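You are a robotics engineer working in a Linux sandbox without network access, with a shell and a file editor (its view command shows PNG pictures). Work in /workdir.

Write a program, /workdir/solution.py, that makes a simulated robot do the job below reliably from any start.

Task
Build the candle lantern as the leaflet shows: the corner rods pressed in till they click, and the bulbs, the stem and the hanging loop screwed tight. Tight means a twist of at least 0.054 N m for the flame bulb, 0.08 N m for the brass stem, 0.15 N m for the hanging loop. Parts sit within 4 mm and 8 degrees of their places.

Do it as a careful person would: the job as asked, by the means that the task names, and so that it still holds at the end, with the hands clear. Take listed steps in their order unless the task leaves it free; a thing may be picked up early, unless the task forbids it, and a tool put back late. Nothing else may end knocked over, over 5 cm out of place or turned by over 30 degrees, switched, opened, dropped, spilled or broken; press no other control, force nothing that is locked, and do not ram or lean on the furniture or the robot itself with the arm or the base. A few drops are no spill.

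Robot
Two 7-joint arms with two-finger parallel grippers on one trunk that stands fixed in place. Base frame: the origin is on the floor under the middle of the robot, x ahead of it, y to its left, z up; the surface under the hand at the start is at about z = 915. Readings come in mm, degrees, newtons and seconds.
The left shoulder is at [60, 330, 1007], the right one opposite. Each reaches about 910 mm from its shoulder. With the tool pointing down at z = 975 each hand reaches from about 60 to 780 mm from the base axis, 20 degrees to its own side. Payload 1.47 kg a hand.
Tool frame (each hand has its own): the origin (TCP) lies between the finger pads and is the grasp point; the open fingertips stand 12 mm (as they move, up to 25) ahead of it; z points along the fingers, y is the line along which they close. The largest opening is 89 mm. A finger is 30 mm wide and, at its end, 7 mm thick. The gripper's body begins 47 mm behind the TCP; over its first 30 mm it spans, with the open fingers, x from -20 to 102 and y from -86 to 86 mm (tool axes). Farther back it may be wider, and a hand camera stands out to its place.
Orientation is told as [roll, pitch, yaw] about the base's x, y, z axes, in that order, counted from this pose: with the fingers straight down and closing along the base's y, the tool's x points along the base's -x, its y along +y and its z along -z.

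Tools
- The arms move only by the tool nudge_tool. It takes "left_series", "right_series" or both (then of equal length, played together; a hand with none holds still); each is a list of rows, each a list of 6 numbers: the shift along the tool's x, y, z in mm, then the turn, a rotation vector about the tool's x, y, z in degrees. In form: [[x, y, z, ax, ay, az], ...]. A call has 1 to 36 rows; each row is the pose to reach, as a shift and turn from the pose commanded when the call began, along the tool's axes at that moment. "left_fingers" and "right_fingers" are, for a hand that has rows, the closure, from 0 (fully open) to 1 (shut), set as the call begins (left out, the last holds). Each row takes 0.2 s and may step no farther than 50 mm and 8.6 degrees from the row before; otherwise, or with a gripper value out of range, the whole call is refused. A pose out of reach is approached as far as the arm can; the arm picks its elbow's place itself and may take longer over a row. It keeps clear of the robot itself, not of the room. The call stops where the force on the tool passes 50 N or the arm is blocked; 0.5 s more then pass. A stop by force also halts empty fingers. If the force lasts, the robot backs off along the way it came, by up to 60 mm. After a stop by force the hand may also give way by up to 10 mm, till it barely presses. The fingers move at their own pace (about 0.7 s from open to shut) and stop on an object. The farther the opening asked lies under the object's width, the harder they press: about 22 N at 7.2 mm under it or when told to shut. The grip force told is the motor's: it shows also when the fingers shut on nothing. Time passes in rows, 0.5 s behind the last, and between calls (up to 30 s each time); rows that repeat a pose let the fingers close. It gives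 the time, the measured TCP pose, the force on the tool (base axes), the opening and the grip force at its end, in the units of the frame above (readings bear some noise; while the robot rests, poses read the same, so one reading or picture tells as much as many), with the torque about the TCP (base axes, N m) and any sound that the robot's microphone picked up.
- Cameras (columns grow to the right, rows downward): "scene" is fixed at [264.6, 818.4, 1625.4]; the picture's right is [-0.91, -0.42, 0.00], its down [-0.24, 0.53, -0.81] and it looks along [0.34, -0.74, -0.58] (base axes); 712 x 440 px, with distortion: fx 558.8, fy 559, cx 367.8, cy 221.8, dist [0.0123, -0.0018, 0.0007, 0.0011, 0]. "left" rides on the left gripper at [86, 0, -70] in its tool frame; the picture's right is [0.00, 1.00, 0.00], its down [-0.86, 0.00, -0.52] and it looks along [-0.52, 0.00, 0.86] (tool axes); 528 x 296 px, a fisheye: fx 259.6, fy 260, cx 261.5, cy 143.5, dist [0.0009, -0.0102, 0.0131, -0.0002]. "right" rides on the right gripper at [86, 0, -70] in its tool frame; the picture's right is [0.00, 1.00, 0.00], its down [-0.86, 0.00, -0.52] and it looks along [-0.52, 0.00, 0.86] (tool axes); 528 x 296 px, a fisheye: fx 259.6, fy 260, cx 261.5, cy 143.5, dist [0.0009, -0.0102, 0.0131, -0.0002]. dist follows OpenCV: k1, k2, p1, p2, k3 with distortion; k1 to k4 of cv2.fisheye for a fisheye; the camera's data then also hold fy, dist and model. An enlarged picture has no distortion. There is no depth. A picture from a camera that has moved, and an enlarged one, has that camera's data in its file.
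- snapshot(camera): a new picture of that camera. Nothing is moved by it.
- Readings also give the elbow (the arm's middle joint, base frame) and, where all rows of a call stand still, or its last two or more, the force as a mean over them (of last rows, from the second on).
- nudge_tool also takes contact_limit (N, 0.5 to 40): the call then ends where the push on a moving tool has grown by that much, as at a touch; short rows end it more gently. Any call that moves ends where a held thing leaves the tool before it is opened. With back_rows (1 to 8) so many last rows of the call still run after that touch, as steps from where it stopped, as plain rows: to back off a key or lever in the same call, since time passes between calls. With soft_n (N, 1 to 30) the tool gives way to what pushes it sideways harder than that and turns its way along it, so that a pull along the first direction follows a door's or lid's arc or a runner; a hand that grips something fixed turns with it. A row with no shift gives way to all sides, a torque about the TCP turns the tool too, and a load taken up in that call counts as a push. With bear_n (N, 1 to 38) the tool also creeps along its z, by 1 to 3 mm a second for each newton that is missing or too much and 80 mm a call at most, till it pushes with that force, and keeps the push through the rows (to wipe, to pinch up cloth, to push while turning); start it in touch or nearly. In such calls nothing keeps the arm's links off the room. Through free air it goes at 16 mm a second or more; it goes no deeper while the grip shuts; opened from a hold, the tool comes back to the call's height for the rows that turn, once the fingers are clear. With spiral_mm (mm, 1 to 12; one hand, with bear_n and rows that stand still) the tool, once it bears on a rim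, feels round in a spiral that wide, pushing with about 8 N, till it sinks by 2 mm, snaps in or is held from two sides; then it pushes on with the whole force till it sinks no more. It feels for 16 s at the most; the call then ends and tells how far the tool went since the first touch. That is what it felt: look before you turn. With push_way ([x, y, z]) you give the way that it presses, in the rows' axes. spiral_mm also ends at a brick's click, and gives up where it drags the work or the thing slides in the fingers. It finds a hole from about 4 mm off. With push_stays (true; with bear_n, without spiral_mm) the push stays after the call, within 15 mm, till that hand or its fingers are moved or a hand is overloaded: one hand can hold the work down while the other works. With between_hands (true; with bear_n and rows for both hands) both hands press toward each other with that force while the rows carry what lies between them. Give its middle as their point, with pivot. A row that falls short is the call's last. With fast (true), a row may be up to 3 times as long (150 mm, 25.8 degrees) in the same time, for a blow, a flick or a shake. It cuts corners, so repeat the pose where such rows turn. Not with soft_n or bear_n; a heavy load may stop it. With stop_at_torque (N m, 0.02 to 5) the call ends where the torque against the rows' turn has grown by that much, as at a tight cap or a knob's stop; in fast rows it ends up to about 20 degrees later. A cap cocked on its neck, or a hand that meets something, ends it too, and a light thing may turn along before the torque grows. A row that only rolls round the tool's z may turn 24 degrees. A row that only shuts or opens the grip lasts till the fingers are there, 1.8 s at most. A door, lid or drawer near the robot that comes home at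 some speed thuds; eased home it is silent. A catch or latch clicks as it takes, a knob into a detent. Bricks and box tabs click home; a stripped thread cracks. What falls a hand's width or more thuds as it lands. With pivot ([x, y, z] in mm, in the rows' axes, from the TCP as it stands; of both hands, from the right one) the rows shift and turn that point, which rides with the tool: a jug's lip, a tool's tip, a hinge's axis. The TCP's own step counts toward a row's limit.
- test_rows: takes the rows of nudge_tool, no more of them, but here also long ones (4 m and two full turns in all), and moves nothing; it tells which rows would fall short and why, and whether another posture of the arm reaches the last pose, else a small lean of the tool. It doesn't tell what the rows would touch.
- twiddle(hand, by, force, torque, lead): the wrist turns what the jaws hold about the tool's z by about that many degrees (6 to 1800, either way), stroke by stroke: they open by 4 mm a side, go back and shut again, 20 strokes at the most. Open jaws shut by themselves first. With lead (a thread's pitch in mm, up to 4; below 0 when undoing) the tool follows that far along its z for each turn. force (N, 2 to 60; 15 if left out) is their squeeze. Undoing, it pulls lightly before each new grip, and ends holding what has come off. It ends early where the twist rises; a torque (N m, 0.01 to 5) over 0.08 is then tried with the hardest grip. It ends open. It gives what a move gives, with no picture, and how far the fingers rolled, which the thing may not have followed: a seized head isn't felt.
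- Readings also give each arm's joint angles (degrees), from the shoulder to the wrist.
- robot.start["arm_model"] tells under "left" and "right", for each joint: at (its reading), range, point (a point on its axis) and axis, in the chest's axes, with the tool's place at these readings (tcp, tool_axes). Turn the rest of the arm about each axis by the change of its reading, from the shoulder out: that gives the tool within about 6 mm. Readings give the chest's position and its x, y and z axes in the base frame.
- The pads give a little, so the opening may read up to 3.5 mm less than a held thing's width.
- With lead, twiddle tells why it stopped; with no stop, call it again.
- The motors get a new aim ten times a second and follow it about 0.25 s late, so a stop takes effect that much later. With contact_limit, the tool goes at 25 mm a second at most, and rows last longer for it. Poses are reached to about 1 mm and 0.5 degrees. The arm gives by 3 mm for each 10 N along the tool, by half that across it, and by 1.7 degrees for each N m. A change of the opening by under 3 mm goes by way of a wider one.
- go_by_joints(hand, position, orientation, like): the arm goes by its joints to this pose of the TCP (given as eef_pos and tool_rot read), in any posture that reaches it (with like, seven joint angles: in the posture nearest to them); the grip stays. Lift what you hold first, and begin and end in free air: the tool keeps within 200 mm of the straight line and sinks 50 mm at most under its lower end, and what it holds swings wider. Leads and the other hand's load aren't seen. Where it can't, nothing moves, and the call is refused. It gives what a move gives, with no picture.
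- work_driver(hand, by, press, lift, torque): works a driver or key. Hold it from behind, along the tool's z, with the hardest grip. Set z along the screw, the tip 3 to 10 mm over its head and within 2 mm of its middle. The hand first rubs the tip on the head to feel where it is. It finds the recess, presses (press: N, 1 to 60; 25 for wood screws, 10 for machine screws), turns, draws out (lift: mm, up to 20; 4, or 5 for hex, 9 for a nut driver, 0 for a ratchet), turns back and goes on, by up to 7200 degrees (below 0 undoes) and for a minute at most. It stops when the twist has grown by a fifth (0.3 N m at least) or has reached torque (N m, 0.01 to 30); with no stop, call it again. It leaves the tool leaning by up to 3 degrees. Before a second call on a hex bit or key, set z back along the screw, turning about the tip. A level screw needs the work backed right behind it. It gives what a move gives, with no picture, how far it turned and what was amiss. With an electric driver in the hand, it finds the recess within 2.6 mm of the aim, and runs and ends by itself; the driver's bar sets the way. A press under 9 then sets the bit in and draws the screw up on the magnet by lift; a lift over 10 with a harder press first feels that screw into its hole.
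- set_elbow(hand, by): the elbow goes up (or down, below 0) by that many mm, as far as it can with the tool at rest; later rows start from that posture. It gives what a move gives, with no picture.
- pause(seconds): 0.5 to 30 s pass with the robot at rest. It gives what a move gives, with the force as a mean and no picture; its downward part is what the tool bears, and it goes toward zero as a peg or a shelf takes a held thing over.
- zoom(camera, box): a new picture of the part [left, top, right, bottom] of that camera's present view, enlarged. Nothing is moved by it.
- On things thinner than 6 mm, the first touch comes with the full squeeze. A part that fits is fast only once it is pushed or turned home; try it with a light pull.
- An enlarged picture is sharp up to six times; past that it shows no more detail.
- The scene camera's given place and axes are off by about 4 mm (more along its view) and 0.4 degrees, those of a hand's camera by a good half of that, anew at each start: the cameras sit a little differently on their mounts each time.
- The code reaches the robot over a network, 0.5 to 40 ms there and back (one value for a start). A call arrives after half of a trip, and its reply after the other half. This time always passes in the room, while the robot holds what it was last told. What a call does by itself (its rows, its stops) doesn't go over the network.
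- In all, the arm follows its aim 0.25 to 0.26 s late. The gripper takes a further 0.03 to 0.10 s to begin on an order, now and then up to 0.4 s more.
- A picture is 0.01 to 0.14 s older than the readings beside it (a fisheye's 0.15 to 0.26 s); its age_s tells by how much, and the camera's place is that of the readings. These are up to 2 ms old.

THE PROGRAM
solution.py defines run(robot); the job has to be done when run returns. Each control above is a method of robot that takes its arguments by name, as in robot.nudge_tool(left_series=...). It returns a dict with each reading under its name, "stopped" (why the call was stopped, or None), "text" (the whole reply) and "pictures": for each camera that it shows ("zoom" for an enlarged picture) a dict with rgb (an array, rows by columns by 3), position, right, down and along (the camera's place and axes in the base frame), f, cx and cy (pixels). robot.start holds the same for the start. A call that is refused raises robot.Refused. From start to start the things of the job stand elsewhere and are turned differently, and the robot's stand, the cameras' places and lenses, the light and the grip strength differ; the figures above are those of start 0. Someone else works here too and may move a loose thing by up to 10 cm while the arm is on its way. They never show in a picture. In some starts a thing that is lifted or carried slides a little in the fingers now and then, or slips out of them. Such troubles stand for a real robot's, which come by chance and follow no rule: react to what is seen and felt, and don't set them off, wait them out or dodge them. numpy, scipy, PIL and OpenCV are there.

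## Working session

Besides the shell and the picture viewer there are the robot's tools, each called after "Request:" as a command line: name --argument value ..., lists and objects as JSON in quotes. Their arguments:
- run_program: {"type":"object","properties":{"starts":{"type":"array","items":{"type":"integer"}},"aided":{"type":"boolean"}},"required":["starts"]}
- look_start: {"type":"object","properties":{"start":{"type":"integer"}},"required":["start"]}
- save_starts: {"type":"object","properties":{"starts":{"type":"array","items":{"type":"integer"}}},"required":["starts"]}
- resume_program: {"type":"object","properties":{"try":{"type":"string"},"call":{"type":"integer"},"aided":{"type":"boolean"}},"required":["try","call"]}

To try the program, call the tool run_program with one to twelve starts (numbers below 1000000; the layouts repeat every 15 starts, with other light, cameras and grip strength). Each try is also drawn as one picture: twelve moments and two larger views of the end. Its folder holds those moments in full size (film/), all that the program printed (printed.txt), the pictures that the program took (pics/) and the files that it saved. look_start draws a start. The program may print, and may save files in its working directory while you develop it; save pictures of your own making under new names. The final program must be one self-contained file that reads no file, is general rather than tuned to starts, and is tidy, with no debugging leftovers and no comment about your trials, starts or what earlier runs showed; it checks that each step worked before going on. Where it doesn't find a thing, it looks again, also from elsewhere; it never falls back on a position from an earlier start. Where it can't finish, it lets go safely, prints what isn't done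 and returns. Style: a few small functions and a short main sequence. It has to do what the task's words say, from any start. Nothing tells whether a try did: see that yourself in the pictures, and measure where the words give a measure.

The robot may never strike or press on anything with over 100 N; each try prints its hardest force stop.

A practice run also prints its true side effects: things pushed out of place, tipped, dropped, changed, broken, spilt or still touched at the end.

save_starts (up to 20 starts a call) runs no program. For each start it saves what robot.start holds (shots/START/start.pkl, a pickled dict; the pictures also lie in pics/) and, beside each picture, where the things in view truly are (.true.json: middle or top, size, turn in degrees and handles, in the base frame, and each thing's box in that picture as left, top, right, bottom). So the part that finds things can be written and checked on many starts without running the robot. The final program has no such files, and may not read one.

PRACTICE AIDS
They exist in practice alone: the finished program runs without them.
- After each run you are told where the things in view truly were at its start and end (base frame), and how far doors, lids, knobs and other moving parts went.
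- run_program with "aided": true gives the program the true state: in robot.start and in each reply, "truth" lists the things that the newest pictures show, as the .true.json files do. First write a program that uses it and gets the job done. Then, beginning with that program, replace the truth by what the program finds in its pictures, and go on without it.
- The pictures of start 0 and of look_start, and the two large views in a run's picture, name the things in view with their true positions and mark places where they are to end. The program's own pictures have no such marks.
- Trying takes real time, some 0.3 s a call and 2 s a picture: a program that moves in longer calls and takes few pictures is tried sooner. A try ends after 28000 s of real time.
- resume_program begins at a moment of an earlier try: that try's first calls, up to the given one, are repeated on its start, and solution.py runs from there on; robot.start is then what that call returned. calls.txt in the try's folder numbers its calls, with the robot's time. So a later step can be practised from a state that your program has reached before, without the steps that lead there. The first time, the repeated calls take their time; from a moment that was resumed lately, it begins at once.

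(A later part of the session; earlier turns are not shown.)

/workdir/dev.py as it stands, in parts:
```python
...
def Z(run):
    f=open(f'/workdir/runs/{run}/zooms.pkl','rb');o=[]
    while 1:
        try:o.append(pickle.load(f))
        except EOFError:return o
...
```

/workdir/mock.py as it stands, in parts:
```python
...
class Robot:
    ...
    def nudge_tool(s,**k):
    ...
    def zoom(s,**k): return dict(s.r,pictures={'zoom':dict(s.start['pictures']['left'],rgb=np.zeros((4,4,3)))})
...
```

View /workdir/v/a.png

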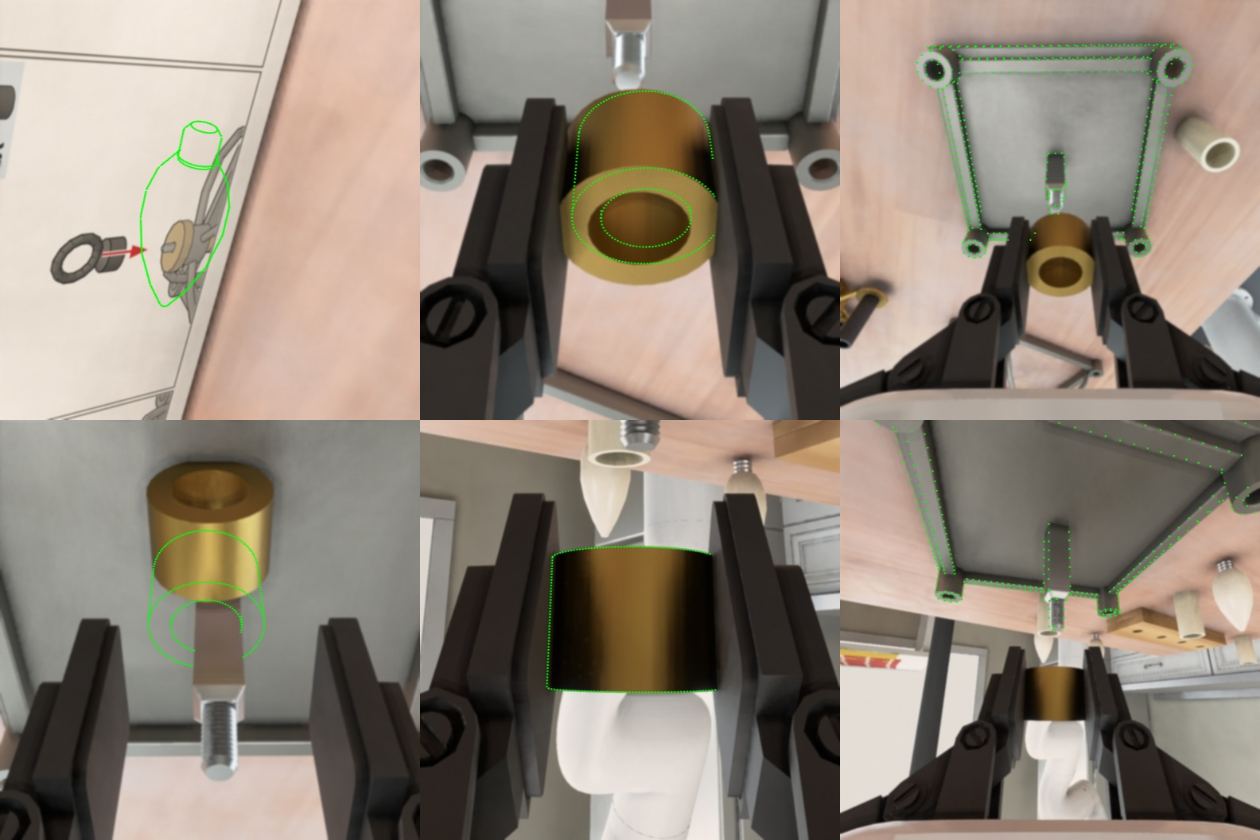

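```bash
cd /workdir && cat mock.py | head -80; grep -E "plan|room|small|inspect|locate base" runs/020_start48/log.txt | cut -c1-330 | head -22;  grep -E "plan|room|small|inspect|locate base" runs/020_start51/log.txt | cut -c1-330 | head -32
```

```text
import sys,pickle,time,json,glob,os
import numpy as np
import solution as S
from solution import *
import dbg
OUT=[]
def log(*a,**k):
    if a[0] in('plan','TROUBLE','room','set down','tight') and a[0] in SHOW: OUT.append(' '.join(dbg.fmt(x) for x in a))
SHOW=('plan','TROUBLE','room','set down')
S.log=log;S.trace=lambda *a:None
class Robot:
    class Refused(Exception):pass
    def __init__(s,n):
        s.start=pickle.load(open(f'shots/{n}/start.pkl','rb'));s.r=dict(s.start);s.b=None;s.n=0
    def nudge_tool(s,**k):
        side='left' if 'left_series' in k else 'right';h=s.b.hands[side=='right'];rows=k[side+'_series'];assert 0<len(rows)<=36
        prev=np.eye(4)
        for r in rows:
            p=frame(r[:3],r[3:]);d=twist(inv(prev)@p);prev=p
            assert norm(d[:3])<=50 and (norm(d[3:])<=8.6 or (norm(d[3:5])<.1 and norm(d[3:])<24)),(d,)
        p=h.pose@p;stop=None
        if 'contact_limit' in k: p=shift(z=2)@p
        if h.slack(p)<-3: OUT.append(f'REACH {h.slack(p):.0f}')
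        s.r[side+'_eef_pos']=p[:3,3];s.r[side+'_tool_rot']=Rotation.from_matrix(p[:3,:3]*(-1,1,-1)).as_euler('xyz',degrees=True);s.r[side+'_joint angles']=[0]*7
        if side+'_fingers' in k:
            o=np.interp(k[side+'_fingers'],(0,.4,.65,.85,1),(89,52.7,31.2,12.7,0));f=sys._getframe(4).f_code.co_name if len(rows)==2 else ''
            g=sys._getframe(4).f_locals
            if f=='close_on': s.r[side+'_opening']=g['grasp'].width;s.r[side+'_grip_force']=22
            else: s.r[side+'_opening']=max(o,6);s.r[side+'_grip_force']=0
        if 'stop_at_torque' in k:
            s.n+=1;stop='torque' if s.n>8 else None
        s.r['stopped']=stop;s.r['text']='heard: snap';return s.r
    def zoom(s,**k): return dict(s.r,pictures={'zoom':dict(s.start['pictures']['left'],rgb=np.zeros((4,4,3)))})
    def twiddle(s,**k): return dict(s.r,text=f"fingers rolled: {k['by']-200}\nstopped: the twist at the wrist rose to the torque asked for")
    def pause(s,**k): return dict(s.r,left_moment=[0,0,.3],right_moment=[0,0,.3])
S.fit=lambda shape,pose,*a,**k:(pose,.9);S.pin_down=S.fit;S.snap=lambda shape,poses,*a,**k:poses[0]
def stock(bench):
    bench.robot.b=bench;T={}
    for n in range(N%15,35,15):
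        for f in glob.glob(f'shots/{n}/pics/*.true.json'):
            d=json.load(open(f));d=d if isinstance(d,list) else d.get('things',d)
            for t in d:
                if all(u['name']!=t['name'] or norm(np.subtract(u['centre'],t['centre']))>8 for u in T.values()): T[len(T)]=t
    key=dict(base=BASE,spacer=SPACER,cross=CROSS,sleeve=SLEEVE,bulb=BULB,frame=TOP,rosette=ROSETTE,rod=ROD);rods=[]
    for t in T.values():
        sh=key[t['name'].split()[-1]];p=frame((*t['centre'][:2],915),(0,0,t['yaw']))
        if sh is ROD: rods.append(np.array(t['centre'][:2]));continue
        if t.get('tilt',0)>30: p=shift(z=t['centre'][2]-926)@p@resting(sh,96)
        bench.loose.append(Thing(sh,p))
    rods.sort(key=lambda r:-r[1]);d=unit(rods[0]-rods[-1]);rack=frame((*(rods[0]-100*d),915),(0,0,bearing(d)-90))
    bench.loose+=[Thing(s,rack@h) for s,h in zip([ROD]*4+[STEM],ROD_HOLES)]
    bench.fixtures=[Thing(ROD_RACK,rack),Thing(FENCE,shift(0,max(bench.stock(CROSS)[0].middle[1],bench.stock(TOP)[0].middle[1])+170,915)),Thing(LEAFLET,shift(812,bench.stock(BASE)[0].middle[1]+90,915))]
    lp={0:(326,-216),3:(529,109),9:(393,82),4:(740,187)}.get(N%15)
    loop=Thing(LOOP,frame((*(lp or (760,100)),915),(0,0,37*N)));bench.loose.append(loop)
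    if not lp and Relief(bench.besides(loop)).layers[-1][Relief([]).cells(loop.middle[None])][0]>915: loop.pose=free_site(bench,loop,lambda p:0,30)
S.take_stock=stock
for N in map(int,sys.argv[1:]):
    OUT.clear();t=time.time();run(Robot(N));print('==',N,round(time.time()-t),'s')
    print('; '.join(o.replace('plan ','').split(' <')[0] if o.startswith('plan') else o for o in OUT))
61 136s small [[rosette 1.57 520 -83 0] [bulb 1.46 500 -368 0] [sleeve 1.42 406 -67 0] [bulb 1.41 369 -161 0] [sleeve 1.4 521 -182 0] [spacer 1.38 506 3 0] [bulb 1.33 513 -262 0] [sleeve 1.3 330 -239 0] [loop 1.27 532 109 0] [bulb 1.25 335 -363 96] [bulb 1.04 522 -184 0] [bulb 1.03 825 139 96] [sleeve 1 330 -364 90] [bulb 0.96 8
67 179s inspect bulb <365.9,-361.7,15.3 y3.7 l96.0> 0.83
73 190s inspect sleeve <835.1,197.0,15.7 y143.3 l89.6> 0.79
73 190s plan base 30.1 right 90 0 <653.1,-26.0,0.0 y-23.0 l0.0>
76 199s locate base <655.0,-26.8,1.8 y-23.1 l0.0> 0.71 [1.91 -0.8]
91 219s locate base <424.1,65.3,0.9 y-41.6 l0.0> 0.75 [-0.89 0.33]
91 219s room rosette 29.9 179.4
91 219s room loop -1 117
91 219s plan loop 27.2 left 0 0 <531.6,109.2,0.0 y-26.3 l0.0>
109 245s plan spacer 28.9 left 315 0 <506.4,3.0,0.0 y4.3 l0.0>
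128 266s plan cross 28.7 left 0 0 <663.8,306.8,0.0 y-40.9 l0.0>
147 290s plan sleeve 30 right 15 0 <330.3,-239.3,0.0 y0.3 l0.0>
169 318s plan sleeve 30 right 15 0 <521.2,-181.5,0.0 y-1.3 l0.0>
187 340s plan sleeve 30 right 30 0 <405.5,-67.4,0.0 y-2.7 l0.0>
204 359s plan sleeve -1 None 0 0 None
213 376s small [[sleeve 1.01 832 223 90] [sleeve 0.78 927 226 90]]
218 388s inspect sleeve <832.9,195.7,11.6 y-122.3 l90.3> 0.71
218 388s plan sleeve -1 None 0 0 None
226 403s small [[sleeve 1.07 832 222 90] [sleeve 0.75 924 229 90]]
230 414s inspect sleeve <835.3,195.8,16.0 y-111.3 l90.4> 0.7
230 414s plan sleeve -1 None 0 0 None
238 430s small [[sleeve 0.91 830 224 90] [sleeve 0.75 924 229 90] [sleeve 0.75 833 246 0]]
68 141s small [[rosette 1.69 398 157 0] [spacer 1.57 692 -36 0] [loop 1.46 352 -190 0] [bulb 1.41 584 -292 0] [bulb 1.4 297 62 0] [sleeve 1.39 582 -206 0] [bulb 1.37 536 -90 0] [sleeve 1.33 508 -199 0] [sleeve 1.3 584 -80 0] [bulb 1.25 480 184 96] [sleeve 1.21 755 -11 0] [bulb 1.02 583 -80 0] [bulb 0.99 582 -206 0] [rosette 0.95
72 180s inspect bulb <450.0,181.3,13.8 y179.4 l96.0> 0.83
72 180s plan base 30.8 left 0 0 <542.8,40.8,0.0 y1.5 l0.0>
74 184s locate base <542.7,40.0,0.7 y1.4 l0.0> 0.82 [-0.06 -0.89]
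87 202s locate base <484.7,35.2,-1.1 y1.5 l0.0> 0.84 [-0.28 0.22]
87 202s room rosette 24.5 152.7
87 202s plan rosette 32.7 left 330 0 <398.0,156.8,0.0 y0.2 l0.0>
102 221s room loop 29.9 261.9
102 221s plan spacer 29.3 right 30 6 <691.5,-35.9,0.0 y0.6 l0.0>
120 248s plan cross 28.8 left 0 0 <631.9,358.9,0.0 y-9.7 l0.0>
139 276s plan sleeve 30 right 30 0 <583.9,-80.1,0.0 y-4.1 l0.0>
162 306s plan sleeve 30 right 15 0 <508.3,-198.7,0.0 y2.7 l0.0>
181 330s plan sleeve 28.9 right 150 0 <581.8,-205.8,0.0 y-3.2 l0.0>
195 352s plan sleeve 23.2 right 30 28 <755.0,-10.8,0.0 y0.2 l0.0>
211 373s plan bulb 31.4 left 300 0 <297.1,62.5,0.0 y-2.4 l0.0>
240 472s plan bulb 31.3 left 285 0 <536.1,-89.6,0.0 y6.0 l0.0>
264 563s plan bulb 24.1 right 150 -6 <583.9,-291.8,0.0 y-2.6 l0.0>
293 666s plan bulb -1 None 0 0 None
303 683s small [[bulb 1.4 479 185 96] [bulb 0.76 444 107 96] [bulb 0.73 521 107 96]]
309 698s inspect bulb <450.0,181.0,14.1 y-179.4 l96.2> 0.82
309 698s plan bulb -1 None 0 0 None
319 716s small [[bulb 1.4 479 184 96] [bulb 0.75 444 107 96] [bulb 0.72 463 213 96] [bulb 0.7 489 223 96]]
325 731s inspect bulb <450.2,181.2,14.1 y175.9 l96.2> 0.82
325 731s plan bulb -1 None 0 0 None
335 749s small [[bulb 1.41 479 184 96] [bulb 0.79 444 107 96] [bulb 0.73 490 223 96] [bulb 0.72 381 234 96]]
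341 764s inspect bulb <450.0,181.3,14.0 y179.0 l96.2> 0.85
341 764s plan bulb -1 None 0 0 None
349 780s small [[bulb 1.4 479 184 96] [bulb 0.75 444 107 96] [bulb 0.75 529 102 96]]
353 793s inspect bulb <450.1,181.4,14.2 y176.7 l95.9> 0.86
353 793s plan bulb -1 None 0 0 None
362 810s small [[bulb 1.4 479 184 96] [bulb 0.75 446 107 96] [bulb 0.74 463 215 96] [bulb 0.73 489 223 96]]
368 825s inspect bulb <450.1,181.1,14.3 y179.9 l96.2> 0.84
```

```bash
cd /workdir && ls runs | tr '\n' ' '; grep -h "mount" runs/01[5-9]*/log.txt | cut -c1-120 | head -50; python3 - <<'E'
from dev import *
z=Z('019_start'+[r for r in os.listdir('runs') if r.startswith('019')][0].split('start')[1]);print(len(z));print(z[40][5][:2] if z[40][5] else None)
E
```

```text
001_start0 003_start0 004_start4 005_start6 007_start1 007_start2 007_start4 008_start1 009_start4 010_start4 011_start4 012_start4 013_start4 014_start4 015_start4 016_start0 016_start1 016_start10 016_start12 016_start2 016_start3 016_start4 016_start5 016_start6 016_start7 016_start8 016_start9 017_start11 017_start12 017_start2 017_start5 018_start11 018_start12 018_start17 018_start19 018_start2 018_start26 018_start4 018_start5 019_start0 019_start11 019_start12 019_start2 019_start3 019_start4 019_start5 019_start9 020_start45 020_start46 020_start47 020_start48 020_start49 020_start50 020_start51 020_start52 41 99s mount left [-0.41 0.76 -3.92 -0.21 -0.12 1.02] <454.6,133.4,0.9 y-10.8 l0.2> 0.84
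52 120s mount right [1.79 0.64 1.57 -0.08 -0.14 0.64] <456.1,135.1,0.9 y-10.4 l0.1> 0.87
41 98s mount left [1.41 -0.43 6.66 -0.28 -0.36 0.16] <512.5,93.8,-3.3 y-12.0 l0.1> 0.85
52 118s mount right [5.36 3.61 -1.82 0.16 -0.7 0.25] <514.9,93.6,0.2 y-12.3 l0.6> 0.9
41 99s mount left [0.31 3.13 -0.79 0.19 -0.19 0.27] <518.9,131.9,0.3 y35.9 l0.1> 0.88
52 119s mount right [1.98 4.26 -1.04 0.48 -0.62 0.4] <516.6,129.4,5.0 y35.6 l0.5> 0.77
41 100s mount left [-0.54 0.94 0.08 -0.14 0.06 -0.34] <528.6,116.9,-1.1 y1.2 l0.4> 0.81
52 121s mount right [-4.43 -0.15 -4.13 -0.14 1.34 1.26] <544.4,114.2,2.4 y-7.5 l1.0> 0.54
62 137s mount right [-2.2 0.82 15.2 2.05 1.05 2.61] <547.2,125.6,-17.2 y-7.4 l0.6> 0.57
72 154s mount right [4.55 -1.18 -4.78 0.43 -0.59 1.05] <502.0,367.0,-1.4 y2.0 l0.6> 0.89
42 107s mount right [0.43 1.46 3.6 0.21 0.15 0.67] <455.9,135.3,-1.5 y-10.3 l0.2> 0.9
53 124s mount left [0.16 -0.71 -1.48 -0.53 -0.06 -0.36] <454.4,133.5,-1.3 y-9.5 l0.2> 0.78
42 106s mount right [3.99 3.87 -3.67 0.16 -0.45 0.58] <515.4,93.3,2.6 y-12.6 l0.0> 0.85
53 123s mount left [1 1.13 3.75 -0 -0.37 0.6] <512.9,94.1,-0.1 y-12.4 l0.1> 0.92
42 104s mount right [3.15 0.03 -2.51 0.25 -0.64 0.67] <516.7,131.2,1.9 y35.5 l0.0> 0.88
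53 121s mount left [-1.25 0.89 1.08 0.03 -0.22 -0.29] <519.5,131.1,-2.8 y36.4 l0.1> 0.86
42 106s mount right [0.63 -3.95 8.67 0.17 -0.14 -1.63] <521.5,115.2,-11.4 y-10.3 l0.6> 0.84
53 124s mount left [3.06 10.1 -13.3 0.65 -0.8 3.35] <533.9,113.1,15.2 y-20.6 l0.9> 0.64
69 155s mount left [4.21 -0.15 -1.37 -0.17 -0.64 0.76] <612.6,88.5,0.0 y-17.4 l0.2> 0.83
42 106s mount right [1.23 1.45 1.84 0.29 -0.3 0.43] <517.3,129.7,2.1 y35.7 l0.2> 0.89
53 124s mount left [-1.55 3.19 0.94 0.38 0.15 -0.36] <519.3,131.8,-1.4 y36.5 l0.2> 0.94
42 108s mount right [-1.06 1.48 1.4 0.07 0.1 0.01] <456.9,134.6,-1.2 y-10.0 l0.2> 0.9
53 126s mount left [0.53 0.38 -4.46 0.37 -0.22 0.93] <454.8,134.4,2.0 y-10.7 l0.1> 0.93
42 106s mount right [0.57 -0.46 -0.67 0.44 -0.18 0.52] <521.0,114.6,-0.2 y-12.4 l0.2> 0.93
53 123s mount left [-0.95 -1.3 2.26 -0.45 0.09 -0.07] <523.0,114.6,-3.2 y-11.7 l0.1> 0.88
42 107s mount right [4.74 0.03 -6.24 0.57 -0.65 0.77] <530.8,117.9,1.2 y0.0 l0.2> 0.9
53 125s mount left [0.7 1.11 1.04 -0.12 -0.41 0.28] <528.7,118.2,-1.4 y0.5 l0.2> 0.85
53 112s mount right [3.32 1.4 3.37 -0.2 -0.51 -0.11] <599.3,49.1,-0.8 y9.3 l0.4> 0.84
70 136s mount left [-0.43 3.09 -6.09 0.43 0.02 -0.44] <600.1,50.7,1.0 y9.6 l0.3> 0.43
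89 170s mount left [1.72 2.2 -5.29 0.18 -0.51 0.17] <600.2,51.6,0.6 y8.9 l0.4> 0.62
57 120s mount right [2.33 0.94 1.91 -0.05 -0.26 0.71] <455.9,135.3,1.0 y-10.5 l0.1> 0.87
74 143s mount left [-0.48 1.99 -2.56 0.11 -0.03 0.26] <454.7,133.3,-0.3 y-10.1 l0.1> 0.89
57 116s mount right [3.9 4.1 -3.15 0.25 -0.45 0.5] <515.4,93.5,1.7 y-12.5 l0.1> 0.85
74 139s mount left [-0.04 1.4 4.66 0.03 -0.08 0.33] <512.7,93.6,-1.0 y-12.1 l0.0> 0.87
53 114s mount right [-0.95 -1.2 3.34 -0.17 0.16 0.39] <517.0,130.0,1.0 y36.0 l0.0> 0.84
70 137s mount left [-1.35 2.07 1.41 0.1 0.14 -0.33] <519.0,131.7,-1.6 y36.5 l0.1> 0.87
54 114s mount right [2.52 9.19 -8.38 1.05 -0.55 0.77] <653.6,-27.4,7.9 y-23.3 l1.1> 0.45
73 147s mount right [0.95 0.57 -2.88 -0.15 -0.19 0.5] <654.2,-26.5,1.0 y-22.9 l0.1> 0.83
90 170s mount left [1.17 0.84 -2.59 0.07 -0.2 0.08] <653.3,-25.1,1.3 y-22.9 l0.2> 0.87
54 112s mount right [0.03 -0.74 -0.79 0.27 0.01 0.4] <520.8,114.5,0.1 y-12.3 l0.1> 0.79
71 135s mount left [-1.69 0.3 0.24 -0.27 0.28 -0.16] <523.0,114.2,-0.6 y-11.6 l0.0> 0.84
55 119s mount right [3.34 -2.09 -5.52 0.09 -0.32 0.57] <530.7,117.6,0.5 y0.4 l0.1> 0.87
72 142s mount left [-0.67 2.36 -0.67 -0.04 -0.1 0.26] <528.6,118.1,0.4 y0.5 l0.1> 0.85
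49 108s mount right [3.38 -0.52 0.69 0.03 -0.68 0.49] <581.0,-23.9,0.6 y-12.4 l0.1> 0.85
66 132s mount left [-0.44 -3.26 8.44 -0.28 0.76 -0.34] <579.1,-25.4,-5.9 y-11.1 l0.9> 0.33
92 175s mount left [3.94 0.4 3.91 0.09 -0.34 0.66] <579.0,-25.3,-0.6 y-12.5 l0.7> 0.47
112 210s mount left [2.99 -0.04 3.96 -0.23 -0.02 0.45] <450.3,267.1,1.6 y28.5 l0.1> 0.82
67
[{'name': 'lantern base', 'centre': [530.0, 119.0, 951.0], 'size': [152.0, 152.0, 71.0], 'yaw': -89.0, 'tilt': 0, 'foot_top_z': [915.0, 986.0]}, {'name': 'brass spacer', 'centre': [530.0, 118.0, 935.0], 'size': [30.0, 30.0, 22.0], 'yaw': 154.0, 'tilt': 0, 'foot_top_z': [924.0, 946.0]}]
```

```bash
cd /workdir && cat > solution.py <<'E'
import numpy as np
def run(robot):
    for o,c in ((89,0.0),(31,0.65)):
        if c: robot.nudge_tool(left_series=[[0]*6]*6,right_series=[[0]*6]*6,left_fingers=c,right_fingers=c)
        for side in ('left','right'):
            r=robot.zoom(camera=side,box=[112,130,412,296] if o==89 else [182,130,342,290])
            print(side,r[side+'_opening'],r[side+'_eef_pos'],r[side+'_tool_rot'])
E
```

```text
(no output)
```

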